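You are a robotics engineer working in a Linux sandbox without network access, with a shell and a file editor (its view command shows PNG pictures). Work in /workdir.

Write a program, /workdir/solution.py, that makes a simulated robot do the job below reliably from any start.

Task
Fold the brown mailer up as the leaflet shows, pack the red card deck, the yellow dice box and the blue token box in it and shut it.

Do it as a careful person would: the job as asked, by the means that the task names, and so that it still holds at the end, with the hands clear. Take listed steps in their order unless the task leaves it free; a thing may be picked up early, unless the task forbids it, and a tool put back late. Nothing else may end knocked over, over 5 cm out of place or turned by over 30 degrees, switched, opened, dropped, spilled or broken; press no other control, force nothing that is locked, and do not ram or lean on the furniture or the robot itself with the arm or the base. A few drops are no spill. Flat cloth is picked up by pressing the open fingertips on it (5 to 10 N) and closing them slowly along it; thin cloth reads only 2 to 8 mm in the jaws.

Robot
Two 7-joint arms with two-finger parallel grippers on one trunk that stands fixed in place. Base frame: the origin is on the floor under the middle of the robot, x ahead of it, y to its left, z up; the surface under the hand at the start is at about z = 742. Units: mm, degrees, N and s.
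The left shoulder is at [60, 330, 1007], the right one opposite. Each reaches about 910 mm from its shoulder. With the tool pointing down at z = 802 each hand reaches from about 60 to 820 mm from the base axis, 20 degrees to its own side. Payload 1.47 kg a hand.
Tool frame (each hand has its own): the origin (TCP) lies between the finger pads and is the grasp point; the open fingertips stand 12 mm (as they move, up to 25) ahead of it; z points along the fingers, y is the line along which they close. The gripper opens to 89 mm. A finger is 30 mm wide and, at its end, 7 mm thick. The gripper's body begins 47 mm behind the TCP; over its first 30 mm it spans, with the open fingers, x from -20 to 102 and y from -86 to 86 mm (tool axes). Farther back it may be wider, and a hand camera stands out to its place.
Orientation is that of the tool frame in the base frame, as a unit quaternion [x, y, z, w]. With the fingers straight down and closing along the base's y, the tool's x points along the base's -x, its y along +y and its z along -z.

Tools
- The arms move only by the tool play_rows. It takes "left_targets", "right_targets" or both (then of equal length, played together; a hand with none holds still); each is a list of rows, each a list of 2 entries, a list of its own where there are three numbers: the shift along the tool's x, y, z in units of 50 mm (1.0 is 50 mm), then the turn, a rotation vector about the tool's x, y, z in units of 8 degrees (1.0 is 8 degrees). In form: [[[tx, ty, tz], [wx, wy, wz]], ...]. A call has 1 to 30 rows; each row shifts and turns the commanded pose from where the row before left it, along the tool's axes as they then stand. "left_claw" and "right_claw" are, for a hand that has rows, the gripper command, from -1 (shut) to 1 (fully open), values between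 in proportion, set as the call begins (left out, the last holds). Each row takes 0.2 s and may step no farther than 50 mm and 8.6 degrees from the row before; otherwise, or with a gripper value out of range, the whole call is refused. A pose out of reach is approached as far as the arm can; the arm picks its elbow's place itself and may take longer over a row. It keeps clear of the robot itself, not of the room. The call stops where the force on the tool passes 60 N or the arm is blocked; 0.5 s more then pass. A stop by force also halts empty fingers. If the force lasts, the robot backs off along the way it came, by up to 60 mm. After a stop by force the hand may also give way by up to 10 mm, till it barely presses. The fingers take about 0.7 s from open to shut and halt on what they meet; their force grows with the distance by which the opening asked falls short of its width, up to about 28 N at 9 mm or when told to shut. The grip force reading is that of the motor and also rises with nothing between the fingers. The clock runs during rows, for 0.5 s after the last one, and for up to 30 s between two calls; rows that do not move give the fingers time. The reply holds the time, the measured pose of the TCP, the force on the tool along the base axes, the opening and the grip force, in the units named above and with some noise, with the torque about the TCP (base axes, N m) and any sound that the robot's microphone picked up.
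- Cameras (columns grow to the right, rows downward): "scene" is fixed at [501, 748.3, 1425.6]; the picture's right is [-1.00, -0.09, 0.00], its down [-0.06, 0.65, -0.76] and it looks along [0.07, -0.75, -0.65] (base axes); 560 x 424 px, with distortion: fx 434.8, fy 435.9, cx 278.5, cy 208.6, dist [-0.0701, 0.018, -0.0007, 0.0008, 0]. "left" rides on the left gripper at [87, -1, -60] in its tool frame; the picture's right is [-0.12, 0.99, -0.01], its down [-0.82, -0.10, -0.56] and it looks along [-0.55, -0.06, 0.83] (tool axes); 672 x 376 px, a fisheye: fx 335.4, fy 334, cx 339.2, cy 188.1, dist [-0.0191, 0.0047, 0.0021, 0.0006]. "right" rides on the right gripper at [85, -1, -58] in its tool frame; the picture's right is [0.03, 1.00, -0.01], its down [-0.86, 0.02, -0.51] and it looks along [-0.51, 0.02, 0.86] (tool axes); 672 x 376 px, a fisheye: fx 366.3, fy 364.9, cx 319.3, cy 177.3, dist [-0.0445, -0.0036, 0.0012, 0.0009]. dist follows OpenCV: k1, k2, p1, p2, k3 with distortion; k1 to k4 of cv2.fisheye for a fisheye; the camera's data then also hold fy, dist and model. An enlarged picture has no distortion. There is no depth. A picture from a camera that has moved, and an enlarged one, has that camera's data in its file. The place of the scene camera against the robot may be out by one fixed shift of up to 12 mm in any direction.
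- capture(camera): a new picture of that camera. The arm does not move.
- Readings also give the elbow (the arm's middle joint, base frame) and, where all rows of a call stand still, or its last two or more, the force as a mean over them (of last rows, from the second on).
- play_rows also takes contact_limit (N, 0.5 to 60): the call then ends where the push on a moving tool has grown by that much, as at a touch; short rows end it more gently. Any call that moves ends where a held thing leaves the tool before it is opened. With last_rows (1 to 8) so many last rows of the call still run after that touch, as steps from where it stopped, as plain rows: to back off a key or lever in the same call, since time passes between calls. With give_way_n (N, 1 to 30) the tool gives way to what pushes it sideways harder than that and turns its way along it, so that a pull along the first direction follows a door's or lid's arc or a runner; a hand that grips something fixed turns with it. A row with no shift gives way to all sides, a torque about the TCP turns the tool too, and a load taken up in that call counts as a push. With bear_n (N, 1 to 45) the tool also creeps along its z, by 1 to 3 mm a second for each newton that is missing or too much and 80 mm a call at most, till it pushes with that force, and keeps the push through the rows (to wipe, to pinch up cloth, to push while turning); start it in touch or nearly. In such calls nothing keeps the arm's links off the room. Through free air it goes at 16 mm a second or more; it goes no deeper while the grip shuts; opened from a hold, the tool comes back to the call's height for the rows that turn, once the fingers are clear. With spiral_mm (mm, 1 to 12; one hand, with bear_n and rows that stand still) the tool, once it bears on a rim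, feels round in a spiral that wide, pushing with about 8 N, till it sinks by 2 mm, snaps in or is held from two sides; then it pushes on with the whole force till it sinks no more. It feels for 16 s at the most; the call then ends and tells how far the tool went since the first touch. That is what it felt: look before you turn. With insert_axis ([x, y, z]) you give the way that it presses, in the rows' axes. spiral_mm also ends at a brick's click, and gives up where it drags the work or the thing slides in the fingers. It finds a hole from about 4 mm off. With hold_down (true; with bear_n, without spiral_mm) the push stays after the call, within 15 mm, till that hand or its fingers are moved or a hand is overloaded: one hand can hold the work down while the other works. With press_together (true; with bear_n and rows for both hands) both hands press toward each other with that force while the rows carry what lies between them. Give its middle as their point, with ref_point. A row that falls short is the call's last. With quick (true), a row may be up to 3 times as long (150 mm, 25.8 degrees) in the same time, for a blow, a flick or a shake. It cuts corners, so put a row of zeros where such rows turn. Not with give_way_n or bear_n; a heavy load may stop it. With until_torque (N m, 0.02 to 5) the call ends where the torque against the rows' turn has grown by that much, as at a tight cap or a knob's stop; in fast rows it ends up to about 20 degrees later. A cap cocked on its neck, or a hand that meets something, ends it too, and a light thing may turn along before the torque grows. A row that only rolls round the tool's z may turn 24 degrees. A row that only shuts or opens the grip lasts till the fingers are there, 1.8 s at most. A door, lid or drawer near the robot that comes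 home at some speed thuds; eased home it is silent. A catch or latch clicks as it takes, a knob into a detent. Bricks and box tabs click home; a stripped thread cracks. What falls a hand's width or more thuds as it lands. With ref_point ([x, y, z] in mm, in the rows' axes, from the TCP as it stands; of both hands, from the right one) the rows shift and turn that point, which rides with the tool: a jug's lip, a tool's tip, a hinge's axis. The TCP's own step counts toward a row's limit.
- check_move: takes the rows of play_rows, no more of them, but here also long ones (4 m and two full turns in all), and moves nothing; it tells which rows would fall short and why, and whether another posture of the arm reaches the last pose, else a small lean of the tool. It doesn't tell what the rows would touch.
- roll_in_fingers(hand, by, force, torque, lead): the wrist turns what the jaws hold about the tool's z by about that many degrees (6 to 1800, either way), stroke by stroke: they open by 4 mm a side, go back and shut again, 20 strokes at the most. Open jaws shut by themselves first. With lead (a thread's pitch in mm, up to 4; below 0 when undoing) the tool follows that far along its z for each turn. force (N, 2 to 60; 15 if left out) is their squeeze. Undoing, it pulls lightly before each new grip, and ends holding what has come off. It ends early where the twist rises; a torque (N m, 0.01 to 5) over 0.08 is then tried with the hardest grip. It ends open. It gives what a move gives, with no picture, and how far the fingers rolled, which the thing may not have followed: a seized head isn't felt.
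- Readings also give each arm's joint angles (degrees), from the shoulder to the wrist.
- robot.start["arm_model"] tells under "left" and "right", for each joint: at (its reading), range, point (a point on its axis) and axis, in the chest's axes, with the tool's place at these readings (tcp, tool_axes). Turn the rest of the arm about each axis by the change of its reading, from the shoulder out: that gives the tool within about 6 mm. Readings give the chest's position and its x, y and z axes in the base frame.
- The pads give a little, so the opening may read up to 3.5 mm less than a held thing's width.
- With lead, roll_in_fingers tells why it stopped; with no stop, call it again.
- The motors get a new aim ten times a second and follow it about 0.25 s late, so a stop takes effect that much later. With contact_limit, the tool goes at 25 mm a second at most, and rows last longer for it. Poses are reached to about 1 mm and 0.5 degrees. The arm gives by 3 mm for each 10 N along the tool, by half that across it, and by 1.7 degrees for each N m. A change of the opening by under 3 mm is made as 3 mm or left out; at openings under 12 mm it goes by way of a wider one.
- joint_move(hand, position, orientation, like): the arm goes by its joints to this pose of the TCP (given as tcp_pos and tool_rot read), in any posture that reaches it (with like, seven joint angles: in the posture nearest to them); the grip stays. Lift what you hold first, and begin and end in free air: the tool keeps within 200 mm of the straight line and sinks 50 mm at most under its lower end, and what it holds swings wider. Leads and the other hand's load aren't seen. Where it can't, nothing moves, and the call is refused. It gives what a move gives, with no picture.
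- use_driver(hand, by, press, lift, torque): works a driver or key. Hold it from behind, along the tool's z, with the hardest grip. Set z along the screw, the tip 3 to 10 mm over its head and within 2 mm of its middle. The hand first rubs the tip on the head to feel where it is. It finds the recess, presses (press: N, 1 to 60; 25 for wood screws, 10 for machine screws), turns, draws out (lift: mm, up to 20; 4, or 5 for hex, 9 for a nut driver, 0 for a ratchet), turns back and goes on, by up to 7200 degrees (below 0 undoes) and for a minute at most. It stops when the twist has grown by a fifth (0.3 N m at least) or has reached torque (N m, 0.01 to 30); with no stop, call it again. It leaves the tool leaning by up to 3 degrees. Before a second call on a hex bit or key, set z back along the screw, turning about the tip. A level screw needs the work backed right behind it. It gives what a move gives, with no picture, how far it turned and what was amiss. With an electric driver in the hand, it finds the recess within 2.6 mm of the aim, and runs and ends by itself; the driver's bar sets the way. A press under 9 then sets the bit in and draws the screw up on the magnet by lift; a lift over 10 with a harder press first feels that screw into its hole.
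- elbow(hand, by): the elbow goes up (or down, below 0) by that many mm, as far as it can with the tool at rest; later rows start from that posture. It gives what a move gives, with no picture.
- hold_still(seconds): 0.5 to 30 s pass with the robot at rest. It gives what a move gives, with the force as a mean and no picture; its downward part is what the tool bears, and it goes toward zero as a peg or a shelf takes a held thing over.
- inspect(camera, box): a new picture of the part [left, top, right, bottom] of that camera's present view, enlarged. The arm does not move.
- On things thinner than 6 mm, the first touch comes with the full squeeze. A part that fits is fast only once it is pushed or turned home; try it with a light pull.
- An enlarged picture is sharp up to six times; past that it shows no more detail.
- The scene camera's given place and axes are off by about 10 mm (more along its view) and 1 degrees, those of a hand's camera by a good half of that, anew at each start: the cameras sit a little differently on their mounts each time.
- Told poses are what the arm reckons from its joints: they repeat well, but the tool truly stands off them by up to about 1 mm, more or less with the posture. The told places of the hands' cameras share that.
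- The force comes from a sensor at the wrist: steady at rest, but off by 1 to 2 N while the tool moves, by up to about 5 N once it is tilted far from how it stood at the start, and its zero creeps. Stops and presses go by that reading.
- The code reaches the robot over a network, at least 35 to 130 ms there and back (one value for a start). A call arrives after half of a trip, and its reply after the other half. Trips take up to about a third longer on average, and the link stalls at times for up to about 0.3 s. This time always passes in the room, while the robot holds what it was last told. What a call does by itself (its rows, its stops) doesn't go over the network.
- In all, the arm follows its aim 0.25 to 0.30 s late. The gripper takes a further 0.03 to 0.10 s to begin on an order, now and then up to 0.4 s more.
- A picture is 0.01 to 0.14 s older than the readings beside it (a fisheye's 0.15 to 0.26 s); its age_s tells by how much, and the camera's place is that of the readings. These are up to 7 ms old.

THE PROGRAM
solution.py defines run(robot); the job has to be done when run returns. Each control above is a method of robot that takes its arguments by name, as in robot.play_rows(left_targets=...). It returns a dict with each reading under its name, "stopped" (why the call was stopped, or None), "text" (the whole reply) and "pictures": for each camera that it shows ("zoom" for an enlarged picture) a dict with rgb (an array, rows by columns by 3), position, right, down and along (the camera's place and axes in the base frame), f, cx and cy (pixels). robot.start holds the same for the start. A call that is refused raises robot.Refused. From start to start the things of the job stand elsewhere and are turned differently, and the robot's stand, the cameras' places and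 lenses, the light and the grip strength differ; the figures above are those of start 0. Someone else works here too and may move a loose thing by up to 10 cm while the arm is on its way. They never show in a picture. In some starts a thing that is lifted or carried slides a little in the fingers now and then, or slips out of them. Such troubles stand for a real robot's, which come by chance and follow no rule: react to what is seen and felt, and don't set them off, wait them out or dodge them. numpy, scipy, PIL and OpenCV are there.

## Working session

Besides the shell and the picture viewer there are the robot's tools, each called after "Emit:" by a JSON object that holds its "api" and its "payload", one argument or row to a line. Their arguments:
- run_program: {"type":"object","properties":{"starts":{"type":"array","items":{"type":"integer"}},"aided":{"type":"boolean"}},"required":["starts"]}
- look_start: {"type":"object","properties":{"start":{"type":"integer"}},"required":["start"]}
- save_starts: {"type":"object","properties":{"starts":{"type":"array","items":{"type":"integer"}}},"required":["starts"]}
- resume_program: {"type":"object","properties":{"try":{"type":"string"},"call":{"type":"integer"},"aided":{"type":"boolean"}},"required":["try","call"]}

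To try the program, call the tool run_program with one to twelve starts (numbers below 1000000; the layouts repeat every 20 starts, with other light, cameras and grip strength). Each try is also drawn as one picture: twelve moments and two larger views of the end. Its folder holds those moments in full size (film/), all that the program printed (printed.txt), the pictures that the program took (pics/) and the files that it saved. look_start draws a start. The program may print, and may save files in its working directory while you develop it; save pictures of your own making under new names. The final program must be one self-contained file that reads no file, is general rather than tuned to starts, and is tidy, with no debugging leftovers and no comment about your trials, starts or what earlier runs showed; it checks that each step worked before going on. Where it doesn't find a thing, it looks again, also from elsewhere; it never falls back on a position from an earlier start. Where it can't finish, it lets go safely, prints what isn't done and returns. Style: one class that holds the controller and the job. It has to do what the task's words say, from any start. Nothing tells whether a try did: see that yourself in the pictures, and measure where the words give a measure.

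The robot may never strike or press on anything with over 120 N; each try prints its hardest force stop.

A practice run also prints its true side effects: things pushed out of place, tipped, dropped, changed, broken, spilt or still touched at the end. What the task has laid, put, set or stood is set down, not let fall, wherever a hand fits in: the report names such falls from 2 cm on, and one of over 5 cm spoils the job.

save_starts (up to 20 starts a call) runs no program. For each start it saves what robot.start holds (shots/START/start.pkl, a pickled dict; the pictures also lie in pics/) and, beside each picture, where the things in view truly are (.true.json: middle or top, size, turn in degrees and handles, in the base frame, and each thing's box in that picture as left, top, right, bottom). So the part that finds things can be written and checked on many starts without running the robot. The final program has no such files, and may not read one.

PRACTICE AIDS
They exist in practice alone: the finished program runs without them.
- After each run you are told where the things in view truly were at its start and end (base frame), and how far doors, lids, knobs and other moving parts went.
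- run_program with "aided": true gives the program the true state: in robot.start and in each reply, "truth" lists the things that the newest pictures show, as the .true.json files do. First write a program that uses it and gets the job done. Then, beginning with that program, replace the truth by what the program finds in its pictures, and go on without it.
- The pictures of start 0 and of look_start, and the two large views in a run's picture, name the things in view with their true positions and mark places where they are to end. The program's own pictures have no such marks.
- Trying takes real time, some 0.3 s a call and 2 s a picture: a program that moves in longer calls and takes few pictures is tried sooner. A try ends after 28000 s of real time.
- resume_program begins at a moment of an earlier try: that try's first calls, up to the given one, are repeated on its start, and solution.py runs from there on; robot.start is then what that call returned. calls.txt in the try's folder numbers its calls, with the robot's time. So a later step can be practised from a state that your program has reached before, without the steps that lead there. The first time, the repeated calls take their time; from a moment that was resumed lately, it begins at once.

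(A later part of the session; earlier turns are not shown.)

Emit:
{"api": "run_program", "payload": {
  "starts": [29,32,33,34,36,40,41,43,44,45,46,47],
  "aided": true
}}

```text
start 29: the program ran to its end; ended at 789 s after 544 calls; force stops 0; side effects: none; picture: runs/066_start29/film.png
truly, at the start (base frame, mm): brown mailer middle [496.0, -46.0, 733.0], turned -61.0 degrees; red card deck middle [672.0, 263.0, 739.0], turned 72.0 degrees; brown mailer inside top [500.0, -44.0, 734.0], turned -61.0 degrees; yellow dice box middle [515.0, -329.0, 739.0], turned -148.0 degrees; blue token box middle [707.0, -283.0, 739.0], turned 68.0 degrees; brown mailer left back ear middle [519.0, 102.0, 733.0], turned to 0.0 degrees (shut 90.0, open 0.0); brown mailer left outer wall middle [431.0, 71.0, 733.0], turned to -0.0 degrees (shut 90.0, open 0.0); brown mailer left wall top middle [411.0, 107.0, 733.0], turned to 0.0 degrees (shut 90.0, open 0.0); brown mailer back wall middle [578.0, 0.0, 733.0], turned to -0.0 degrees (shut 90.0, open 0.0); brown mailer left lid wing middle [602.0, 143.0, 733.0], turned to 0.0 degrees (shut 90.0, open 0.0); brown mailer left inner wall middle [391.0, 141.0, 733.0], turned to 0.0 degrees (shut 90.0, open 0.0); brown mailer left front ear middle [358.0, 12.0, 733.0], turned to -0.0 degrees (shut 90.0, open 0.0); brown mailer right front ear middle [474.0, -195.0, 733.0], turned to -0.0 degrees (shut 90.0, open 0.0); brown mailer lid middle [658.0, 44.0, 733.0], turned to -0.0 degrees (shut 90.0, open 0.0); brown mailer front wall middle [415.0, -92.0, 733.0], turned to -0.0 degrees (shut 90.0, open 0.0); brown mailer right wall top middle [582.0, -199.0, 733.0], turned to 0.0 degrees (shut 90.0,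 open 0.0)
truly, at the end (base frame, mm): brown mailer right wall top middle [490.0, -142.0, 808.0], turned to 86.8 degrees (shut 90.0, open 0.0); brown mailer left wall top middle [490.0, 45.0, 808.0], turned to 84.6 degrees (shut 90.0, open 0.0); brown mailer right lid wing middle [490.0, -132.0, 780.0], turned to 94.6 degrees (shut 90.0, open 0.0); brown mailer left lid wing middle [490.0, 35.0, 780.0], turned to 93.9 degrees (shut 90.0, open 0.0); brown mailer right outer wall middle [490.0, -146.0, 770.0], turned to 89.6 degrees (shut 90.0, open 0.0); brown mailer right inner wall middle [490.0, -138.0, 771.0], turned to 92.7 degrees (shut 90.0, open 0.0); brown mailer left outer wall middle [490.0, 48.0, 770.0], turned to 89.7 degrees (shut 90.0, open 0.0); brown mailer left inner wall middle [490.0, 41.0, 771.0], turned to 94.9 degrees (shut 90.0, open 0.0); brown mailer lid middle [490.0, -49.0, 808.0], turned to 88.2 degrees (shut 90.0, open 0.0); brown mailer tuck flap middle [436.0, -49.0, 775.0], turned to 91.4 degrees (shut 90.0, open 0.0); brown mailer front wall middle [433.0, -49.0, 770.0], turned to 89.3 degrees (shut 90.0, open 0.0); brown mailer back wall middle [546.0, -48.0, 770.0], turned to 91.0 degrees (shut 90.0, open 0.0)
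truly, parts that move: brown mailer left back ear turns from 90 (shut) to 0 (open) degrees: 0 at the start, -30 to 144.9 on the way, 89.5 at the end; brown mailer left outer wall turns from 90 (shut) to 0 (open) degrees: -0 at the start, -0.1 to 90.3 on the way, 89.7 at the end; brown mailer left wall top turns from 90 (shut) to 0 (open) degrees: 0 at the start, 0 to 98.3 on the way, 84.6 at the end; brown mailer back wall turns from 90 (shut) to 0 (open) degrees: -0 at the start, -0.1 to 149.9 on the way, 91 at the end; brown mailer left lid wing turns from 90 (shut) to 0 (open) degrees: 0 at the start, -4.6 to 160.8 on the way, 93.9 at the end; brown mailer left inner wall turns from 90 (shut) to 0 (open) degrees: 0 at the start, 0 to 109.3 on the way, 94.9 at the end; brown mailer left front ear turns from 90 (shut) to 0 (open) degrees: -0 at the start, -78.9 to 155 on the way, 89.6 at the end; brown mailer right front ear turns from 90 (shut) to 0 (open) degrees: -0 at the start, -78.9 to 155.7 on the way, 89.5 at the end
cpu 30

start 32: the program ran to its end; ended at 1036 s after 673 calls; force stops 0; side effects: none; picture: runs/066_start32/film.png
truly, at the start (base frame, mm): brown mailer middle [555.0, -46.0, 748.0], turned -107.0 degrees; red card deck middle [728.0, -399.0, 754.0], turned -27.0 degrees; brown mailer inside top [558.0, -47.0, 749.0], turned -107.0 degrees; yellow dice box middle [525.0, 363.0, 754.0], turned -9.0 degrees; blue token box middle [638.0, -293.0, 754.0], turned -155.0 degrees; brown mailer left front ear middle [505.0, 96.0, 748.0], turned to -0.0 degrees (shut 90.0, open 0.0); brown mailer right inner wall middle [494.0, -246.0, 748.0], turned to 0.0 degrees (shut 90.0, open 0.0); brown mailer front wall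 middle [469.0, -20.0, 748.0], turned to 0.0 degrees (shut 90.0, open 0.0); brown mailer right wall top middle [505.0, -211.0, 748.0], turned to 0.0 degrees (shut 90.0, open 0.0); brown mailer right front ear middle [435.0, -137.0, 748.0], turned to -0.0 degrees (shut 90.0, open 0.0); brown mailer right outer wall middle [516.0, -175.0, 748.0], turned to -0.0 degrees (shut 90.0, open 0.0); brown mailer left outer wall middle [594.0, 83.0, 748.0], turned to -0.0 degrees (shut 90.0, open 0.0); brown mailer left wall top middle [604.0, 119.0, 748.0], turned to 0.0 degrees (shut 90.0, open 0.0); brown mailer right back ear middle [604.0, -188.0, 748.0], turned to 0.0 degrees (shut 90.0, open 0.0); brown mailer left inner wall middle [615.0, 154.0, 748.0], turned to 0.0 degrees (shut 90.0, open 0.0); brown mailer left back ear middle [674.0, 45.0, 748.0], turned to 0.0 degrees (shut 90.0, open 0.0)
truly, at the end (base frame, mm): brown mailer middle [625.0, -147.0, 748.0], turned -128.0 degrees; red card deck middle [626.0, -144.0, 757.0], turned -38.0 degrees; yellow dice box middle [626.0, -144.0, 772.0], turned 142.0 degrees; blue token box middle [626.0, -146.0, 787.0], turned -38.0 degrees; brown mailer right lid wing middle [568.0, -213.0, 829.0], turned to 94.9 degrees (shut 90.0, open 0.0); brown mailer right wall top middle [565.0, -223.0, 817.0], turned to 84.8 degrees (shut 90.0, open 0.0); brown mailer tuck flap middle [577.0, -109.0, 877.0], turned to 44.8 degrees (shut 90.0, open 0.0); brown mailer lid middle [634.0, -154.0, 849.0], turned to 51.5 degrees (shut 90.0, open 0.0); brown mailer right outer wall middle [563.0, -226.0, 782.0], turned to 89.6 degrees (shut 90.0, open 0.0); brown mailer right inner wall middle [567.0, -220.0, 783.0], turned to 94.6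 degrees (shut 90.0, open 0.0); brown mailer front wall middle [582.0, -113.0, 782.0], turned to 90.6 degrees (shut 90.0, open 0.0); brown mailer back wall middle [668.0, -180.0, 782.0], turned to 90.9 degrees (shut 90.0, open 0.0); brown mailer left lid wing middle [675.0, -77.0, 829.0], turned to 96.7 degrees (shut 90.0, open 0.0); brown mailer left wall top middle [685.0, -70.0, 816.0], turned to 85.6 degrees (shut 90.0, open 0.0); brown mailer left outer wall middle [687.0, -68.0, 782.0], turned to 89.6 degrees (shut 90.0, open 0.0); energy drink can middle [664.0, -595.0, 807.0], turned -138.0 degrees
truly, parts that move: brown mailer left front ear turns from 90 (shut) to 0 (open) degrees: -0 at the start, -78.9 to 157.1 on the way, 89.5 at the end; brown mailer right inner wall turns from 90 (shut) to 0 (open) degrees: 0 at the start, 0 to 110.2 on the way, 94.6 at the end; brown mailer front wall turns from 90 (shut) to 0 (open) degrees: 0 at the start, 0 to 161.8 on the way, 90.6 at the end; brown mailer right wall top turns from 90 (shut) to 0 (open) degrees: 0 at the start, -0.2 to 98.7 on the way, 84.8 at the end; brown mailer right front ear turns from 90 (shut) to 0 (open) degrees: -0 at the start, -78.9 to 154 on the way, 89.5 at the end; brown mailer right outer wall turns from 90 (shut) to 0 (open) degrees: -0 at the start, -0 to 90.4 on the way, 89.6 at the end; brown mailer left outer wall turns from 90 (shut) to 0 (open) degrees: -0 at the start, -0 to 90.4 on the way, 89.6 at the end; brown mailer left wall top turns from 90 (shut) to 0 (open) degrees: 0 at the start, 0 to 99 on the way, 85.6 at the end
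TROUBLE 13 shutting the lid it found no way there; nothing moved
cpu 33

start 33: the program ran to its end; ended at 982 s after 679 calls; force stops 0; side effects: none; picture: runs/066_start33/film.png
truly, at the start (base frame, mm): brown mailer middle [457.0, 5.0, 735.0], turned -78.0 degrees; red card deck middle [532.0, -316.0, 742.0], turned 134.0 degrees; brown mailer inside top [461.0, 6.0, 737.0], turned -78.0 degrees; yellow dice box middle [571.0, 452.0, 742.0], turned 62.0 degrees; blue token box middle [725.0, -213.0, 742.0], turned 17.0 degrees; brown mailer right inner wall middle [502.0, -205.0, 735.0], turned to 0.0 degrees (shut 90.0, open 0.0); brown mailer right wall top middle [494.0, -170.0, 735.0], turned to 0.0 degrees (shut 90.0, open 0.0); brown mailer right outer wall middle [487.0, -134.0, 735.0], turned to -0.0 degrees (shut 90.0, open 0.0); brown mailer right front ear middle [397.0, -141.0, 735.0], turned to -0.0 degrees (shut 90.0, open 0.0); brown mailer right back ear middle [572.0, -104.0, 735.0], turned to 0.0 degrees (shut 90.0, open 0.0); brown mailer left outer wall middle [427.0, 143.0, 735.0], turned to -0.0 degrees (shut 90.0, open 0.0); brown mailer left wall top middle [420.0, 179.0, 735.0], turned to 0.0 degrees (shut 90.0, open 0.0); brown mailer left back ear middle [517.0, 151.0, 735.0], turned to 0.0 degrees (shut 90.0, open 0.0); brown mailer left inner wall middle [412.0, 214.0, 735.0], turned to 0.0 degrees (shut 90.0, open 0.0); brown mailer left front ear middle [342.0, 113.0, 735.0], turned to -0.0 degrees (shut 90.0, open 0.0); brown mailer back wall middle [546.0, 24.0, 735.0], turned to -0.0 degrees (shut 90.0, open 0.0)
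truly, at the end (base frame, mm): brown mailer right wall top middle [488.0, -104.0, 802.0], turned to 86.8 degrees (shut 90.0, open 0.0); brown mailer left wall top middle [486.0, 106.0, 802.0], turned to 86.3 degrees (shut 90.0, open 0.0); brown mailer right lid wing middle [488.0, -94.0, 778.0], turned to 94.7 degrees (shut 90.0, open 0.0); brown mailer left lid wing middle [487.0, 96.0, 778.0], turned to 94.4 degrees (shut 90.0, open 0.0); brown mailer right outer wall middle [488.0, -107.0, 769.0], turned to 89.6 degrees (shut 90.0, open 0.0); brown mailer right inner wall middle [488.0, -100.0, 769.0], turned to 92.6 degrees (shut 90.0, open 0.0); brown mailer left outer wall middle [486.0, 109.0, 769.0], turned to 89.6 degrees (shut 90.0, open 0.0); brown mailer left inner wall middle [487.0, 102.0, 769.0], turned to 93.1 degrees (shut 90.0, open 0.0); brown mailer lid middle [488.0, 1.0, 803.0], turned to 88.1 degrees (shut 90.0, open 0.0); brown mailer tuck flap middle [432.0, 1.0, 773.0], turned to 91.6 degrees (shut 90.0, open 0.0); brown mailer front wall middle [429.0, 1.0, 768.0], turned to 89.2 degrees (shut 90.0, open 0.0); brown mailer back wall middle [544.0, 2.0, 769.0], turned to 91.1 degrees (shut 90.0, open 0.0)
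truly, parts that move: brown mailer right inner wall turns from 90 (shut) to 0 (open) degrees: 0 at the start, 0 to 109.1 on the way, 92.6 at the end; brown mailer right wall top turns from 90 (shut) to 0 (open) degrees: 0 at the start, -0.2 to 98.7 on the way, 86.8 at the end; brown mailer right outer wall turns from 90 (shut) to 0 (open) degrees: -0 at the start, -0 to 90.4 on the way, 89.6 at the end; brown mailer right front ear turns from 90 (shut) to 0 (open) degrees: -0 at the start, -78.9 to 152.3 on the way, 89.5 at the end; brown mailer right back ear turns from 90 (shut) to 0 (open) degrees: 0 at the start, -32.7 to 146.2 on the way, 89.5 at the end; brown mailer left outer wall turns from 90 (shut) to 0 (open) degrees: -0 at the start, -0 to 90.4 on the way, 89.6 at the end; brown mailer left wall top turns from 90 (shut) to 0 (open) degrees: 0 at the start, 0 to 98.5 on the way, 86.3 at the end; brown mailer left back ear turns from 90 (shut) to 0 (open) degrees: 0 at the start, -32.7 to 146.3 on the way, 90 at the end
cpu 39

start 34: the program ran to its end; ended at 768 s after 499 calls; force stops 0; side effects: none; picture: runs/066_start34/film.png
truly, at the start (base frame, mm): brown mailer middle [512.0, 91.0, 736.0], turned -64.0 degrees; red card deck middle [676.0, 393.0, 743.0], turned -78.0 degrees; brown mailer inside top [516.0, 93.0, 738.0], turned -64.0 degrees; yellow dice box middle [473.0, -287.0, 742.0], turned 3.0 degrees; blue token box middle [684.0, -297.0, 743.0], turned -49.0 degrees; brown mailer right inner wall middle [607.0, -100.0, 736.0], turned to 0.0 degrees (shut 90.0, open 0.0); brown mailer right wall top middle [589.0, -65.0, 736.0], turned to 0.0 degrees (shut 90.0, open 0.0); brown mailer right front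 ear middle [485.0, -54.0, 736.0], turned to -0.0 degrees (shut 90.0, open 0.0); brown mailer left wall top middle [436.0, 247.0, 736.0], turned to 0.0 degrees (shut 90.0, open 0.0); brown mailer left inner wall middle [418.0, 282.0, 736.0], turned to 0.0 degrees (shut 90.0, open 0.0); brown mailer left outer wall middle [453.0, 211.0, 736.0], turned to -0.0 degrees (shut 90.0, open 0.0); brown mailer right outer wall middle [572.0, -29.0, 736.0], turned to -0.0 degrees (shut 90.0, open 0.0); brown mailer left back ear middle [540.0, 237.0, 736.0], turned to 0.0 degrees (shut 90.0, open 0.0); brown mailer left front ear middle [380.0, 158.0, 736.0], turned to -0.0 degrees (shut 90.0, open 0.0); brown mailer left lid wing middle [623.0, 272.0, 736.0], turned to 0.0 degrees (shut 90.0, open 0.0); brown mailer back wall middle [594.0, 131.0, 736.0], turned to -0.0 degrees (shut 90.0, open 0.0)
truly, at the end (base frame, mm): brown mailer left wall top middle [483.0, 189.0, 809.0], turned to 86.4 degrees (shut 90.0, open 0.0); brown mailer right wall top middle [490.0, 0.0, 809.0], turned to 85.8 degrees (shut 90.0, open 0.0); brown mailer left lid wing middle [483.0, 178.0, 783.0], turned to 94.1 degrees (shut 90.0, open 0.0); brown mailer right lid wing middle [490.0, 10.0, 783.0], turned to 94.4 degrees (shut 90.0, open 0.0); brown mailer left outer wall middle [483.0, 192.0, 773.0], turned to 89.6 degrees (shut 90.0, open 0.0); brown mailer left inner wall middle [483.0, 185.0, 774.0], turned to 93.1 degrees (shut 90.0, open 0.0); brown mailer right outer wall middle [490.0, -4.0, 773.0], turned to 89.6 degrees (shut 90.0, open 0.0); brown mailer right inner wall middle [490.0, 3.0, 774.0], turned to 93.6 degrees (shut 90.0, open 0.0); brown mailer lid middle [487.0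, 94.0, 810.0], turned to 87.9 degrees (shut 90.0, open 0.0); brown mailer tuck flap middle [435.0, 92.0, 778.0], turned to 91.7 degrees (shut 90.0, open 0.0); brown mailer front wall middle [432.0, 92.0, 772.0], turned to 89.2 degrees (shut 90.0, open 0.0); brown mailer back wall middle [540.0, 96.0, 773.0], turned to 91.0 degrees (shut 90.0, open 0.0)
truly, parts that move: brown mailer right inner wall turns from 90 (shut) to 0 (open) degrees: 0 at the start, 0 to 109.4 on the way, 93.6 at the end; brown mailer right wall top turns from 90 (shut) to 0 (open) degrees: 0 at the start, -0.2 to 98.1 on the way, 85.8 at the end; brown mailer right front ear turns from 90 (shut) to 0 (open) degrees: -0 at the start, -78.9 to 155.4 on the way, 89.5 at the end; brown mailer left wall top turns from 90 (shut) to 0 (open) degrees: 0 at the start, 0 to 98.3 on the way, 86.4 at the end; brown mailer left inner wall turns from 90 (shut) to 0 (open) degrees: 0 at the start, 0 to 108.8 on the way, 93.1 at the end; brown mailer left outer wall turns from 90 (shut) to 0 (open) degrees: -0 at the start, -0 to 90.3 on the way, 89.6 at the end; brown mailer right outer wall turns from 90 (shut) to 0 (open) degrees: -0 at the start, -0 to 90.4 on the way, 89.6 at the end; brown mailer left back ear turns from 90 (shut) to 0 (open) degrees: 0 at the start, -77 to 149.1 on the way, 90 at the end
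cpu 25

start 36: the program ran to its end; ended at 786 s after 522 calls; force stops 0; side effects: none; picture: runs/066_start36/film.png
truly, at the start (base frame, mm): brown mailer middle [499.0, -126.0, 736.0], turned -89.0 degrees; red card deck middle [664.0, 124.0, 743.0], turned 80.0 degrees; brown mailer inside top [503.0, -126.0, 738.0], turned -89.0 degrees; yellow dice box middle [532.0, -520.0, 743.0], turned -47.0 degrees; blue token box middle [397.0, -498.0, 743.0], turned 50.0 degrees; brown mailer left wall top middle [496.0, 51.0, 736.0], turned to 0.0 degrees (shut 90.0, open 0.0); brown mailer left inner wall middle [495.0, 91.0, 736.0], turned to 0.0 degrees (shut 90.0, open 0.0); brown mailer left outer wall middle [496.0, 10.0, 736.0], turned to -0.0 degrees (shut 90.0, open 0.0); brown mailer left back ear middle [592.0, -3.0, 736.0], turned to 0.0 degrees (shut 90.0, open 0.0); brown mailer left front ear middle [402.0, -6.0, 736.0], turned to -0.0 degrees (shut 90.0, open 0.0); brown mailer left lid wing middle [688.0, -7.0, 736.0], turned to 0.0 degrees (shut 90.0, open 0.0); brown mailer back wall middle [596.0, -124.0, 736.0], turned to -0.0 degrees (shut 90.0, open 0.0); brown mailer front wall middle [403.0, -128.0, 736.0], turned to -0.0 degrees (shut 90.0, open 0.0); brown mailer right inner wall middle [503.0, -343.0, 736.0], turned to 0.0 degrees (shut 90.0, open 0.0); brown mailer right wall top middle [502.0, -303.0, 736.0], turned to 0.0 degrees (shut 90.0, open 0.0); brown mailer lid middle [690.0, -122.0, 736.0], turned to -0.0 degrees (shut 90.0, open 0.0)
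truly, at the end (base frame, mm): brown mailer left wall top middle [492.0, 26.0, 811.0], turned to 89.0 degrees (shut 90.0, open 0.0); brown mailer right wall top middle [492.0, -164.0, 812.0], turned to 86.9 degrees (shut 90.0, open 0.0); brown mailer left lid wing middle [493.0, 16.0, 784.0], turned to 94.4 degrees (shut 90.0, open 0.0); brown mailer right lid wing middle [492.0, -155.0, 784.0], turned to 93.2 degrees (shut 90.0, open 0.0); brown mailer left outer wall middle [492.0, 30.0, 774.0], turned to 89.6 degrees (shut 90.0, open 0.0); brown mailer right outer wall middle [492.0, -168.0, 774.0], turned to 89.6 degrees (shut 90.0, open 0.0); brown mailer left inner wall middle [492.0, 23.0, 775.0], turned to 90.4 degrees (shut 90.0, open 0.0); brown mailer right inner wall middle [492.0, -161.0, 775.0], turned to 92.5 degrees (shut 90.0, open 0.0); brown mailer lid middle [492.0, -69.0, 812.0], turned to 88.5 degrees (shut 90.0, open 0.0); brown mailer tuck flap middle [436.0, -69.0, 778.0], turned to 91.2 degrees (shut 90.0, open 0.0); brown mailer front wall middle [433.0, -69.0, 774.0], turned to 89.2 degrees (shut 90.0, open 0.0); brown mailer back wall middle [550.0, -69.0, 774.0], turned to 91.0 degrees (shut 90.0, open 0.0)
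truly, parts that move: brown mailer left wall top turns from 90 (shut) to 0 (open) degrees: 0 at the start, 0 to 98.3 on the way, 89 at the end; brown mailer left inner wall turns from 90 (shut) to 0 (open) degrees: 0 at the start, 0 to 109.7 on the way, 90.4 at the end; brown mailer left outer wall turns from 90 (shut) to 0 (open) degrees: -0 at the start, -0.4 to 90.3 on the way, 89.6 at the end; brown mailer left back ear turns from 90 (shut) to 0 (open) degrees: 0 at the start, -77.6 to 149.1 on the way, 89.5 at the end; brown mailer left front ear turns from 90 (shut) to 0 (open) degrees: -0 at the start, -78.9 to 157.6 on the way, 89.5 at the end; brown mailer left lid wing turns from 90 (shut) to 0 (open) degrees: 0 at the start, -4.8 to 161.9 on the way, 94.4 at the end; brown mailer back wall turns from 90 (shut) to 0 (open) degrees: -0 at the start, -0 to 162.3 on the way, 91 at the end; brown mailer front wall turns from 90 (shut) to 0 (open) degrees: -0 at the start, -0 to 162 on the way, 89.2 at the end
cpu 31

start 40: the program ran to its end; ended at 816 s after 516 calls; force stops 0; side effects: none; picture: runs/066_start40/film.png
truly, at the start (base frame, mm): brown mailer middle [495.0, 3.0, 743.0], turned -50.0 degrees; red card deck middle [476.0, 301.0, 750.0], turned -136.0 degrees; brown mailer inside top [498.0, 5.0, 745.0], turned -50.0 degrees; yellow dice box middle [572.0, -310.0, 750.0], turned -157.0 degrees; blue token box middle [754.0, -122.0, 749.0], turned -141.0 degrees; brown mailer left back ear middle [490.0, 158.0, 743.0], turned to 0.0 degrees (shut 90.0, open 0.0); brown mailer left outer wall middle [408.0, 108.0, 743.0], turned to -0.0 degrees (shut 90.0, open 0.0); brown mailer left wall top middle [383.0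, 138.0, 743.0], turned to 0.0 degrees (shut 90.0, open 0.0); brown mailer left inner wall middle [358.0, 168.0, 743.0], turned to 0.0 degrees (shut 90.0, open 0.0); brown mailer left lid wing middle [569.0, 213.0, 743.0], turned to 0.0 degrees (shut 90.0, open 0.0); brown mailer left front ear middle [343.0, 37.0, 743.0], turned to -0.0 degrees (shut 90.0, open 0.0); brown mailer back wall middle [569.0, 64.0, 743.0], turned to -0.0 degrees (shut 90.0, open 0.0); brown mailer right front ear middle [499.0, -153.0, 743.0], turned to -0.0 degrees (shut 90.0, open 0.0); brown mailer lid middle [643.0, 125.0, 743.0], turned to -0.0 degrees (shut 90.0, open 0.0); brown mailer front wall middle [420.0, -59.0, 743.0], turned to 0.0 degrees (shut 90.0, open 0.0); brown mailer right outer wall middle [581.0, -102.0, 743.0], turned to -0.0 degrees (shut 90.0, open 0.0)
truly, at the end (base frame, mm): brown mailer right wall top middle [489.0, -95.0, 816.0], turned to 85.3 degrees (shut 90.0, open 0.0); brown mailer left wall top middle [489.0, 98.0, 816.0], turned to 88.7 degrees (shut 90.0, open 0.0); brown mailer right lid wing middle [489.0, -85.0, 789.0], turned to 95.0 degrees (shut 90.0, open 0.0); brown mailer left lid wing middle [489.0, 87.0, 789.0], turned to 94.2 degrees (shut 90.0, open 0.0); brown mailer right outer wall middle [489.0, -99.0, 780.0], turned to 89.6 degrees (shut 90.0, open 0.0); brown mailer left outer wall middle [489.0, 101.0, 780.0], turned to 89.6 degrees (shut 90.0, open 0.0); brown mailer right inner wall middle [489.0, -92.0, 780.0], turned to 94.1 degrees (shut 90.0, open 0.0); brown mailer left inner wall middle [489.0, 94.0, 780.0], turned to 90.8 degrees (shut 90.0, open 0.0); brown mailer lid middle [489.0, 1.0, 816.0], turned to 88.5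 degrees (shut 90.0, open 0.0); brown mailer tuck flap middle [431.0, 1.0, 784.0], turned to 91.2 degrees (shut 90.0, open 0.0); brown mailer front wall middle [428.0, 1.0, 779.0], turned to 89.3 degrees (shut 90.0, open 0.0); brown mailer back wall middle [549.0, 1.0, 779.0], turned to 91.0 degrees (shut 90.0, open 0.0); energy drink can middle [524.0, -484.0, 803.0], turned 140.0 degrees
truly, parts that move: brown mailer left back ear turns from 90 (shut) to 0 (open) degrees: 0 at the start, -60 to 151.4 on the way, 90 at the end; brown mailer left outer wall turns from 90 (shut) to 0 (open) degrees: -0 at the start, -0 to 90.3 on the way, 89.6 at the end; brown mailer left wall top turns from 90 (shut) to 0 (open) degrees: 0 at the start, 0 to 98.3 on the way, 88.7 at the end; brown mailer left inner wall turns from 90 (shut) to 0 (open) degrees: 0 at the start, 0 to 109.3 on the way, 90.8 at the end; brown mailer left lid wing turns from 90 (shut) to 0 (open) degrees: 0 at the start, -4.9 to 162 on the way, 94.2 at the end; brown mailer left front ear turns from 90 (shut) to 0 (open) degrees: -0 at the start, -78.9 to 154.6 on the way, 89.5 at the end; brown mailer back wall turns from 90 (shut) to 0 (open) degrees: -0 at the start, -0 to 158.4 on the way, 91 at the end; brown mailer right front ear turns from 90 (shut) to 0 (open) degrees: -0 at the start, -78.9 to 153.2 on the way, 89.5 at the end
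cpu 27

start 41: the program ran to its end; ended at 205 s after 135 calls; force stops 1, the hardest at 60 N; side effects: none; picture: runs/066_start41/film.png
truly, at the start (base frame, mm): brown mailer middle [529.0, -87.0, 732.0], turned -93.0 degrees; red card deck middle [639.0, 283.0, 739.0], turned 34.0 degrees; brown mailer inside top [533.0, -88.0, 733.0], turned -93.0 degrees; yellow dice box middle [715.0, -290.0, 738.0], turned -2.0 degrees; blue token box middle [616.0, -442.0, 738.0], turned -3.0 degrees; brown mailer left front ear middle [446.0, 36.0, 732.0], turned to -0.0 degrees (shut 90.0, open 0.0); brown mailer left wall top middle [539.0, 86.0, 732.0], turned to 0.0 degrees (shut 90.0, open 0.0); brown mailer left inner wall middle [541.0, 125.0, 732.0], turned to 0.0 degrees (shut 90.0, open 0.0); brown mailer left outer wall middle [536.0, 46.0, 732.0], turned to -0.0 degrees (shut 90.0, open 0.0); brown mailer front wall middle [439.0, -82.0, 732.0], turned to -0.0 degrees (shut 90.0, open 0.0); brown mailer left back ear middle [625.0, 26.0, 732.0], turned to 0.0 degrees (shut 90.0, open 0.0); brown mailer right inner wall middle [517.0, -300.0, 732.0], turned to 0.0 degrees (shut 90.0, open 0.0); brown mailer right wall top middle [519.0, -261.0, 732.0], turned to 0.0 degrees (shut 90.0, open 0.0); brown mailer right front ear middle [433.0, -200.0, 732.0], turned to -0.0 degrees (shut 90.0, open 0.0); brown mailer right outer wall middle [521.0, -221.0, 732.0], turned to -0.0 degrees (shut 90.0, open 0.0); brown mailer back wall middle [620.0, -92.0, 732.0], turned to -0.0 degrees (shut 90.0, open 0.0)
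truly, at the end (base frame, mm): brown mailer middle [388.0, -105.0, 75.0], turned -59.0 degrees; red card deck middle [639.0, 283.0, 739.0], turned 34.0 degrees; brown mailer inside top [385.0, -107.0, 74.0], turned -59.0 degrees; yellow dice box middle [715.0, -290.0, 738.0], turned -2.0 degrees; blue token box middle [616.0, -442.0, 738.0], turned -3.0 degrees
truly, parts that move: brown mailer left front ear turns from 90 (shut) to 0 (open) degrees: -0 at the start, -75.5 to -0 on the way, -37.3 at the end; brown mailer left wall top turns from 90 (shut) to 0 (open) degrees: 0 at the start, 0 to 0 on the way, 0 at the end; brown mailer left inner wall turns from 90 (shut) to 0 (open) degrees: 0 at the start, 0 to 0 on the way, -0 at the end; brown mailer left outer wall turns from 90 (shut) to 0 (open) degrees: -0 at the start, -0.3 to 0.3 on the way, -0.3 at the end; brown mailer front wall turns from 90 (shut) to 0 (open) degrees: -0 at the start, -0 to 160.8 on the way, 90.5 at the end; brown mailer left back ear turns from 90 (shut) to 0 (open) degrees: 0 at the start, 0 to 0.1 on the way, 0.1 at the end; brown mailer right inner wall turns from 90 (shut) to 0 (open) degrees: 0 at the start, 0 to 1.7 on the way, 1.2 at the end; brown mailer right wall top turns from 90 (shut) to 0 (open) degrees: 0 at the start, 0 to 2 on the way, 1 at the end
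TROUBLE 2 raising the back wall the mailer is not to be seen
cpu 24

start 43: the program ran to its end; ended at 65 s after 53 calls; force stops 0; side effects: none; picture: runs/066_start43/film.png
truly, at the start (base frame, mm): brown mailer middle [553.0, -158.0, 743.0], turned -100.0 degrees; red card deck middle [626.0, -414.0, 749.0], turned 124.0 degrees; brown mailer inside top [557.0, -159.0, 745.0], turned -100.0 degrees; yellow dice box middle [468.0, -482.0, 750.0], turned -12.0 degrees; blue token box middle [826.0, 52.0, 750.0], turned -38.0 degrees; brown mailer left front ear middle [485.0, -29.0, 743.0], turned to -0.0 degrees (shut 90.0, open 0.0); brown mailer left outer wall middle [576.0, -32.0, 743.0], turned to -0.0 degrees (shut 90.0, open 0.0); brown mailer left wall top middle [582.0, 6.0, 743.0], turned to 0.0 degrees (shut 90.0, open 0.0); brown mailer left inner wall middle [589.0, 43.0, 743.0], turned to 0.0 degrees (shut 90.0, open 0.0); brown mailer front wall middle [464.0, -142.0, 743.0], turned to 0.0 degrees (shut 90.0, open 0.0); energy drink can middle [411.0, -677.0, 803.0], turned 9.0 degrees; brown mailer left back ear middle [661.0, -61.0, 743.0], turned to 0.0 degrees (shut 90.0, open 0.0); paperback middle [564.0, -708.0, 831.0], turned -108.0 degrees; brown mailer right inner wall middle [516.0, -359.0, 743.0], turned to 0.0 degrees (shut 90.0, open 0.0); brown mailer back wall middle [642.0, -174.0, 743.0], turned to -0.0 degrees (shut 90.0, open 0.0); brown mailer right wall top middle [523.0, -322.0, 743.0], turned to 0.0 degrees (shut 90.0, open 0.0)
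truly, at the end (base frame, mm): brown mailer middle [553.0, -158.0, 743.0], turned -100.0 degrees; red card deck middle [626.0, -414.0, 749.0], turned 124.0 degrees; brown mailer inside top [557.0, -159.0, 745.0], turned -100.0 degrees; yellow dice box middle [468.0, -482.0, 750.0], turned -12.0 degrees; blue token box middle [826.0, 52.0, 750.0], turned -38.0 degrees; brown mailer right inner wall middle [516.0, -359.0, 743.0], turned to 0.0 degrees (shut 90.0, open 0.0); brown mailer right wall top middle [523.0, -322.0, 743.0], turned to 0.0 degrees (shut 90.0, open 0.0); brown mailer left front ear middle [485.0, -29.0, 743.0], turned to -0.0 degrees (shut 90.0, open 0.0); brown mailer right outer wall middle [530.0, -284.0, 743.0], turned to -0.0 degrees (shut 90.0, open 0.0); brown mailer right front ear middle [444.0, -256.0, 743.0], turned to -0.0 degrees (shut 90.0, open 0.0); brown mailer left inner wall middle [589.0, 43.0, 743.0], turned to 0.0 degrees (shut 90.0, open 0.0); brown mailer left wall top middle [582.0, 6.0, 743.0], turned to 0.0 degrees (shut 90.0, open 0.0); brown mailer left outer wall middle [576.0, -32.0, 743.0], turned to -0.0 degrees (shut 90.0, open 0.0); brown mailer right back ear middle [620.0, -288.0, 743.0], turned to -0.0 degrees (shut 90.0, open 0.0); brown mailer front wall middle [464.0, -142.0, 743.0], turned to -0.0 degrees (shut 90.0, open 0.0); brown mailer left back ear middle [661.0, -61.0, 743.0], turned to 0.0 degrees (shut 90.0, open 0.0)
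truly, parts that move: brown mailer left front ear turns from 90 (shut) to 0 (open) degrees: -0 at the start, -0 to -0 on the way, -0 at the end; brown mailer left outer wall turns from 90 (shut) to 0 (open) degrees: -0 at the start, -0 to -0 on the way, -0 at the end; brown mailer left wall top turns from 90 (shut) to 0 (open) degrees: 0 at the start, 0 to 0 on the way, 0 at the end; brown mailer left inner wall turns from 90 (shut) to 0 (open) degrees: 0 at the start, 0 to 0 on the way, 0 at the end; brown mailer front wall turns from 90 (shut) to 0 (open) degrees: 0 at the start, 0 to 0 on the way, -0 at the end; brown mailer left back ear turns from 90 (shut) to 0 (open) degrees: 0 at the start, 0 to 0 on the way, 0 at the end; brown mailer right inner wall turns from 90 (shut) to 0 (open) degrees: 0 at the start, 0 to 0 on the way, 0 at the end; brown mailer back wall turns from 90 (shut) to 0 (open) degrees: -0 at the start, -0 to -0 on the way, -0 at the end
TROUBLE 1 raising the front wall the mailer is not to be seen
cpu 9

start 44: the program ran to its end; ended at 853 s after 550 calls; force stops 0; side effects: none; picture: runs/066_start44/film.png
truly, at the start (base frame, mm): brown mailer middle [586.0, 144.0, 743.0], turned -89.0 degrees; red card deck middle [473.0, -225.0, 750.0], turned 118.0 degrees; brown mailer inside top [591.0, 144.0, 745.0], turned -89.0 degrees; yellow dice box middle [685.0, -250.0, 750.0], turned -68.0 degrees; blue token box middle [714.0, 395.0, 750.0], turned -130.0 degrees; brown mailer front wall middle [491.0, 142.0, 743.0], turned to 0.0 degrees (shut 90.0, open 0.0); brown mailer left front ear middle [490.0, 256.0, 743.0], turned to -0.0 degrees (shut 90.0, open 0.0); brown mailer right inner wall middle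 [590.0, -56.0, 743.0], turned to 0.0 degrees (shut 90.0, open 0.0); energy drink can middle [457.0, -413.0, 803.0], turned -53.0 degrees; brown mailer right front ear middle [494.0, 27.0, 743.0], turned to -0.0 degrees (shut 90.0, open 0.0); brown mailer right wall top middle [590.0, -19.0, 743.0], turned to 0.0 degrees (shut 90.0, open 0.0); brown mailer left outer wall middle [584.0, 269.0, 743.0], turned to -0.0 degrees (shut 90.0, open 0.0); brown mailer right outer wall middle [589.0, 18.0, 743.0], turned to -0.0 degrees (shut 90.0, open 0.0); brown mailer left wall top middle [583.0, 307.0, 743.0], turned to 0.0 degrees (shut 90.0, open 0.0); brown mailer left inner wall middle [582.0, 344.0, 743.0], turned to 0.0 degrees (shut 90.0, open 0.0); brown mailer back wall middle [682.0, 146.0, 743.0], turned to -0.0 degrees (shut 90.0, open 0.0)
truly, at the end (base frame, mm): brown mailer right wall top middle [488.0, 20.0, 812.0], turned to 87.3 degrees (shut 90.0, open 0.0); brown mailer left wall top middle [487.0, 195.0, 812.0], turned to 86.5 degrees (shut 90.0, open 0.0); brown mailer right lid wing middle [488.0, 30.0, 787.0], turned to 95.2 degrees (shut 90.0, open 0.0); brown mailer left lid wing middle [487.0, 185.0, 787.0], turned to 94.1 degrees (shut 90.0, open 0.0); brown mailer right outer wall middle [488.0, 16.0, 778.0], turned to 89.6 degrees (shut 90.0, open 0.0); brown mailer left outer wall middle [487.0, 198.0, 778.0], turned to 89.6 degrees (shut 90.0, open 0.0); brown mailer right inner wall middle [488.0, 23.0, 779.0], turned to 92.1 degrees (shut 90.0, open 0.0); brown mailer left inner wall middle [487.0, 191.0, 779.0], turned to 92.9 degrees (shut 90.0, open 0.0); brown mailer lid middle [488.0, 107.0, 813.0], turned to 88.2 degrees (shut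 90.0, open 0.0); brown mailer tuck flap middle [428.0, 107.0, 783.0], turned to 91.4 degrees (shut 90.0, open 0.0); brown mailer front wall middle [425.0, 107.0, 777.0], turned to 89.3 degrees (shut 90.0, open 0.0); brown mailer back wall middle [548.0, 108.0, 778.0], turned to 91.1 degrees (shut 90.0, open 0.0); energy drink can middle [457.0, -413.0, 803.0], turned -53.0 degrees
truly, parts that move: brown mailer front wall turns from 90 (shut) to 0 (open) degrees: 0 at the start, 0 to 161.9 on the way, 89.3 at the end; brown mailer left front ear turns from 90 (shut) to 0 (open) degrees: -0 at the start, -78.9 to 155.2 on the way, 89.5 at the end; brown mailer right inner wall turns from 90 (shut) to 0 (open) degrees: 0 at the start, 0 to 108.6 on the way, 92.1 at the end; brown mailer right front ear turns from 90 (shut) to 0 (open) degrees: -0 at the start, -78.9 to 154.8 on the way, 89.5 at the end; brown mailer right wall top turns from 90 (shut) to 0 (open) degrees: 0 at the start, -0.2 to 98.2 on the way, 87.3 at the end; brown mailer left outer wall turns from 90 (shut) to 0 (open) degrees: -0 at the start, -0 to 90.4 on the way, 89.6 at the end; brown mailer right outer wall turns from 90 (shut) to 0 (open) degrees: -0 at the start, -2.3 to 90.4 on the way, 89.6 at the end; brown mailer left wall top turns from 90 (shut) to 0 (open) degrees: 0 at the start, 0 to 98.4 on the way, 86.5 at the end
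cpu 52

start 45: the program ran to its end; ended at 790 s after 496 calls; force stops 0; side effects: none; picture: runs/066_start45/film.png
truly, at the start (base frame, mm): brown mailer middle [556.0, 121.0, 748.0], turned -131.0 degrees; red card deck middle [696.0, 382.0, 755.0], turned 149.0 degrees; brown mailer inside top [560.0, 118.0, 750.0], turned -131.0 degrees; yellow dice box middle [654.0, -205.0, 755.0], turned 172.0 degrees; blue token box middle [506.0, -250.0, 755.0], turned -125.0 degrees; brown mailer front wall middle [486.0, 182.0, 748.0], turned to 0.0 degrees (shut 90.0, open 0.0); brown mailer left front ear middle [573.0, 281.0, 748.0], turned to -0.0 degrees (shut 90.0, open 0.0); brown mailer right inner wall middle [418.0, -40.0, 748.0], turned to 0.0 degrees (shut 90.0, open 0.0); brown mailer left outer wall middle [649.0, 227.0, 748.0], turned to -0.0 degrees (shut 90.0, open 0.0); brown mailer right front ear middle [400.0, 81.0, 748.0], turned to -0.0 degrees (shut 90.0, open 0.0); brown mailer right wall top middle [441.0, -13.0, 748.0], turned to 0.0 degrees (shut 90.0, open 0.0); brown mailer left wall top middle [672.0, 255.0, 748.0], turned to 0.0 degrees (shut 90.0, open 0.0); brown mailer right back ear middle [540.0, -40.0, 748.0], turned to 0.0 degrees (shut 90.0, open 0.0); brown mailer right outer wall middle [464.0, 14.0, 748.0], turned to -0.0 degrees (shut 90.0, open 0.0); brown mailer left inner wall middle [695.0, 281.0, 748.0], turned to 0.0 degrees (shut 90.0, open 0.0); brown mailer right lid wing middle [618.0, -92.0, 748.0], turned to 0.0 degrees (shut 90.0, open 0.0)
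truly, at the end (base frame, mm): brown mailer right wall top middle [489.0, 5.0, 814.0], turned to 85.1 degrees (shut 90.0, open 0.0); brown mailer left wall top middle [491.0, 216.0, 814.0], turned to 87.0 degrees (shut 90.0, open 0.0); brown mailer right lid wing middle [490.0, 15.0, 790.0], turned to 93.2 degrees (shut 90.0, open 0.0); brown mailer left lid wing middle [491.0, 206.0, 790.0], turned to 94.1 degrees (shut 90.0, open 0.0); brown mailer right outer wall middle [489.0, 2.0, 781.0], turned to 89.6 degrees (shut 90.0, open 0.0); brown mailer left outer wall middle [491.0, 219.0, 781.0], turned to 89.6 degrees (shut 90.0, open 0.0); brown mailer right inner wall middle [489.0, 9.0, 782.0], turned to 94.2 degrees (shut 90.0, open 0.0); brown mailer left inner wall middle [491.0, 212.0, 782.0], turned to 92.3 degrees (shut 90.0, open 0.0); brown mailer lid middle [490.0, 110.0, 814.0], turned to 88.3 degrees (shut 90.0, open 0.0); brown mailer tuck flap middle [431.0, 111.0, 786.0], turned to 91.4 degrees (shut 90.0, open 0.0); brown mailer front wall middle [428.0, 111.0, 781.0], turned to 89.2 degrees (shut 90.0, open 0.0); brown mailer back wall middle [550.0, 110.0, 781.0], turned to 91.1 degrees (shut 90.0, open 0.0)
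truly, parts that move: brown mailer front wall turns from 90 (shut) to 0 (open) degrees: 0 at the start, 0 to 161.6 on the way, 89.2 at the end; brown mailer left front ear turns from 90 (shut) to 0 (open) degrees: -0 at the start, -78.9 to 155.7 on the way, 89.5 at the end; brown mailer right inner wall turns from 90 (shut) to 0 (open) degrees: 0 at the start, 0 to 110.4 on the way, 94.2 at the end; brown mailer left outer wall turns from 90 (shut) to 0 (open) degrees: -0 at the start, -0 to 90.4 on the way, 89.6 at the end; brown mailer right front ear turns from 90 (shut) to 0 (open) degrees: -0 at the start, -78.9 to 154.6 on the way, 89.5 at the end; brown mailer right wall top turns from 90 (shut) to 0 (open) degrees: 0 at the start, -0.2 to 98 on the way, 85.1 at the end; brown mailer left wall top turns from 90 (shut) to 0 (open) degrees: 0 at the start, 0 to 98.3 on the way, 87 at the end; brown mailer right back ear turns from 90 (shut) to 0 (open) degrees: 0 at the start, -77.8 to 151.9 on the way, 89.5 at the end
cpu 24

start 46: the program ran to its end; ended at 809 s after 555 calls; force stops 0; side effects: none; picture: runs/066_start46/film.png
truly, at the start (base frame, mm): brown mailer middle [466.0, -199.0, 747.0], turned -112.0 degrees; red card deck middle [525.0, -533.0, 753.0], turned -69.0 degrees; brown mailer inside top [470.0, -201.0, 748.0], turned -112.0 degrees; yellow dice box middle [788.0, 15.0, 753.0], turned 160.0 degrees; blue token box middle [556.0, -422.0, 753.0], turned -21.0 degrees; brown mailer left front ear middle [423.0, -50.0, 747.0], turned to -0.0 degrees (shut 90.0, open 0.0); brown mailer left outer wall middle [515.0, -76.0, 747.0], turned to 0.0 degrees (shut 90.0, open 0.0); brown mailer left wall top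 middle [529.0, -41.0, 747.0], turned to 0.0 degrees (shut 90.0, open 0.0); brown mailer left inner wall middle [543.0, -7.0, 747.0], turned to 0.0 degrees (shut 90.0, open 0.0); brown mailer right inner wall middle [388.0, -391.0, 747.0], turned to 0.0 degrees (shut 90.0, open 0.0); brown mailer right back ear middle [508.0, -348.0, 747.0], turned to 0.0 degrees (shut 90.0, open 0.0); brown mailer right wall top middle [402.0, -357.0, 747.0], turned to 0.0 degrees (shut 90.0, open 0.0); brown mailer right outer wall middle [416.0, -322.0, 747.0], turned to 0.0 degrees (shut 90.0, open 0.0); brown mailer front wall middle [377.0, -164.0, 747.0], turned to 0.0 degrees (shut 90.0, open 0.0); brown mailer left back ear middle [599.0, -121.0, 747.0], turned to 0.0 degrees (shut 90.0, open 0.0); brown mailer right lid wing middle [600.0, -374.0, 747.0], turned to 0.0 degrees (shut 90.0, open 0.0)
truly, at the end (base frame, mm): brown mailer right wall top middle [511.0, -169.0, 815.0], turned to 87.3 degrees (shut 90.0, open 0.0); brown mailer left wall top middle [511.0, 22.0, 815.0], turned to 87.4 degrees (shut 90.0, open 0.0); brown mailer right lid wing middle [511.0, -159.0, 790.0], turned to 94.3 degrees (shut 90.0, open 0.0); brown mailer left lid wing middle [512.0, 12.0, 790.0], turned to 92.7 degrees (shut 90.0, open 0.0); brown mailer right outer wall middle [511.0, -172.0, 781.0], turned to 89.6 degrees (shut 90.0, open 0.0); brown mailer right inner wall middle [511.0, -165.0, 782.0], turned to 92.0 degrees (shut 90.0, open 0.0); brown mailer left outer wall middle [511.0, 25.0, 781.0], turned to 89.6 degrees (shut 90.0, open 0.0); brown mailer left inner wall middle [511.0, 18.0, 782.0], turned to 92.0 degrees (shut 90.0, open 0.0); brown mailer lid middle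 [511.0, -74.0, 815.0], turned to 88.7 degrees (shut 90.0, open 0.0); brown mailer tuck flap middle [452.0, -74.0, 785.0], turned to 91.0 degrees (shut 90.0, open 0.0); brown mailer front wall middle [449.0, -74.0, 781.0], turned to 89.2 degrees (shut 90.0, open 0.0); brown mailer back wall middle [572.0, -74.0, 781.0], turned to 91.1 degrees (shut 90.0, open 0.0)
truly, parts that move: brown mailer left front ear turns from 90 (shut) to 0 (open) degrees: -0 at the start, -78.9 to 153.7 on the way, 89.5 at the end; brown mailer left outer wall turns from 90 (shut) to 0 (open) degrees: 0 at the start, -0.1 to 90.4 on the way, 89.6 at the end; brown mailer left wall top turns from 90 (shut) to 0 (open) degrees: 0 at the start, 0 to 98.4 on the way, 87.4 at the end; brown mailer left inner wall turns from 90 (shut) to 0 (open) degrees: 0 at the start, 0 to 109.1 on the way, 92 at the end; brown mailer right inner wall turns from 90 (shut) to 0 (open) degrees: 0 at the start, 0 to 109.4 on the way, 92 at the end; brown mailer right back ear turns from 90 (shut) to 0 (open) degrees: 0 at the start, -75.7 to 154.7 on the way, 89.5 at the end; brown mailer right wall top turns from 90 (shut) to 0 (open) degrees: 0 at the start, -0.2 to 98.2 on the way, 87.3 at the end; brown mailer right outer wall turns from 90 (shut) to 0 (open) degrees: 0 at the start, 0 to 90.4 on the way, 89.6 at the end
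cpu 31

start 47: the program ran to its end; ended at 759 s after 535 calls; force stops 0; side effects: none; picture: runs/066_start47/film.png
truly, at the start (base frame, mm): brown mailer middle [551.0, 101.0, 741.0], turned -66.0 degrees; red card deck middle [607.0, -235.0, 748.0], turned 20.0 degrees; brown mailer inside top [555.0, 103.0, 743.0], turned -66.0 degrees; yellow dice box middle [624.0, 408.0, 748.0], turned 63.0 degrees; blue token box middle [774.0, -74.0, 748.0], turned 161.0 degrees; brown mailer left inner wall middle [471.0, 280.0, 741.0], turned to 0.0 degrees (shut 90.0, open 0.0); brown mailer left wall top middle [485.0, 248.0, 741.0], turned to 0.0 degrees (shut 90.0, open 0.0); brown mailer left outer wall middle [500.0, 216.0, 741.0], turned to 0.0 degrees (shut 90.0, open 0.0); brown mailer left front ear middle [418.0, 171.0, 741.0], turned to -0.0 degrees (shut 90.0, open 0.0); brown mailer left back ear middle [588.0, 246.0, 741.0], turned to 0.0 degrees (shut 90.0, open 0.0); brown mailer right inner wall middle [630.0, -79.0, 741.0], turned to 0.0 degrees (shut 90.0, open 0.0); brown mailer right wall top middle [616.0, -47.0, 741.0], turned to 0.0 degrees (shut 90.0, open 0.0); brown mailer right front ear middle [513.0, -45.0, 741.0], turned to -0.0 degrees (shut 90.0, open 0.0); brown mailer right outer wall middle [602.0, -14.0, 741.0], turned to 0.0 degrees (shut 90.0, open 0.0); brown mailer front wall middle [464.0, 62.0, 741.0], turned to 0.0 degrees (shut 90.0, open 0.0); brown mailer left lid wing middle [679.0, 273.0, 741.0], turned to 0.0 degrees (shut 90.0, open 0.0)
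truly, at the end (base frame, mm): brown mailer right wall top middle [490.0, 6.0, 806.0], turned to 86.1 degrees (shut 90.0, open 0.0); brown mailer left wall top middle [493.0, 187.0, 806.0], turned to 81.3 degrees (shut 90.0, open 0.0); brown mailer right lid wing middle [491.0, 16.0, 783.0], turned to 94.3 degrees (shut 90.0, open 0.0); brown mailer right outer wall middle [490.0, 3.0, 774.0], turned to 89.6 degrees (shut 90.0, open 0.0); brown mailer right inner wall middle [490.0, 10.0, 774.0], turned to 93.2 degrees (shut 90.0, open 0.0); brown mailer left lid wing middle [493.0, 177.0, 783.0], turned to 95.4 degrees (shut 90.0, open 0.0); brown mailer left outer wall middle [493.0, 190.0, 774.0], turned to 89.6 degrees (shut 90.0, open 0.0); brown mailer left inner wall middle [493.0, 183.0, 775.0], turned to 98.0 degrees (shut 90.0, open 0.0); brown mailer lid middle [492.0, 97.0, 807.0], turned to 88.1 degrees (shut 90.0, open 0.0); brown mailer tuck flap middle [431.0, 98.0, 779.0], turned to 91.5 degrees (shut 90.0, open 0.0); brown mailer front wall middle [429.0, 98.0, 773.0], turned to 89.2 degrees (shut 90.0, open 0.0); brown mailer back wall middle [553.0, 96.0, 774.0], turned to 91.1 degrees (shut 90.0, open 0.0)
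truly, parts that move: brown mailer left inner wall turns from 90 (shut) to 0 (open) degrees: 0 at the start, 0 to 109.8 on the way, 98 at the end; brown mailer left wall top turns from 90 (shut) to 0 (open) degrees: 0 at the start, 0 to 98.2 on the way, 81.3 at the end; brown mailer left outer wall turns from 90 (shut) to 0 (open) degrees: 0 at the start, 0 to 90.4 on the way, 89.6 at the end; brown mailer left front ear turns from 90 (shut) to 0 (open) degrees: -0 at the start, -78.9 to 154.6 on the way, 89.6 at the end; brown mailer left back ear turns from 90 (shut) to 0 (open) degrees: 0 at the start, -22.8 to 147.3 on the way, 89.6 at the end; brown mailer right inner wall turns from 90 (shut) to 0 (open) degrees: 0 at the start, 0 to 110 on the way, 93.2 at the end; brown mailer right wall top turns from 90 (shut) to 0 (open) degrees: 0 at the start, -0.2 to 98.3 on the way, 86.1 at the end; brown mailer right front ear turns from 90 (shut) to 0 (open) degrees: -0 at the start, -78.9 to 156.6 on the way, 89.5 at the end
cpu 29
```

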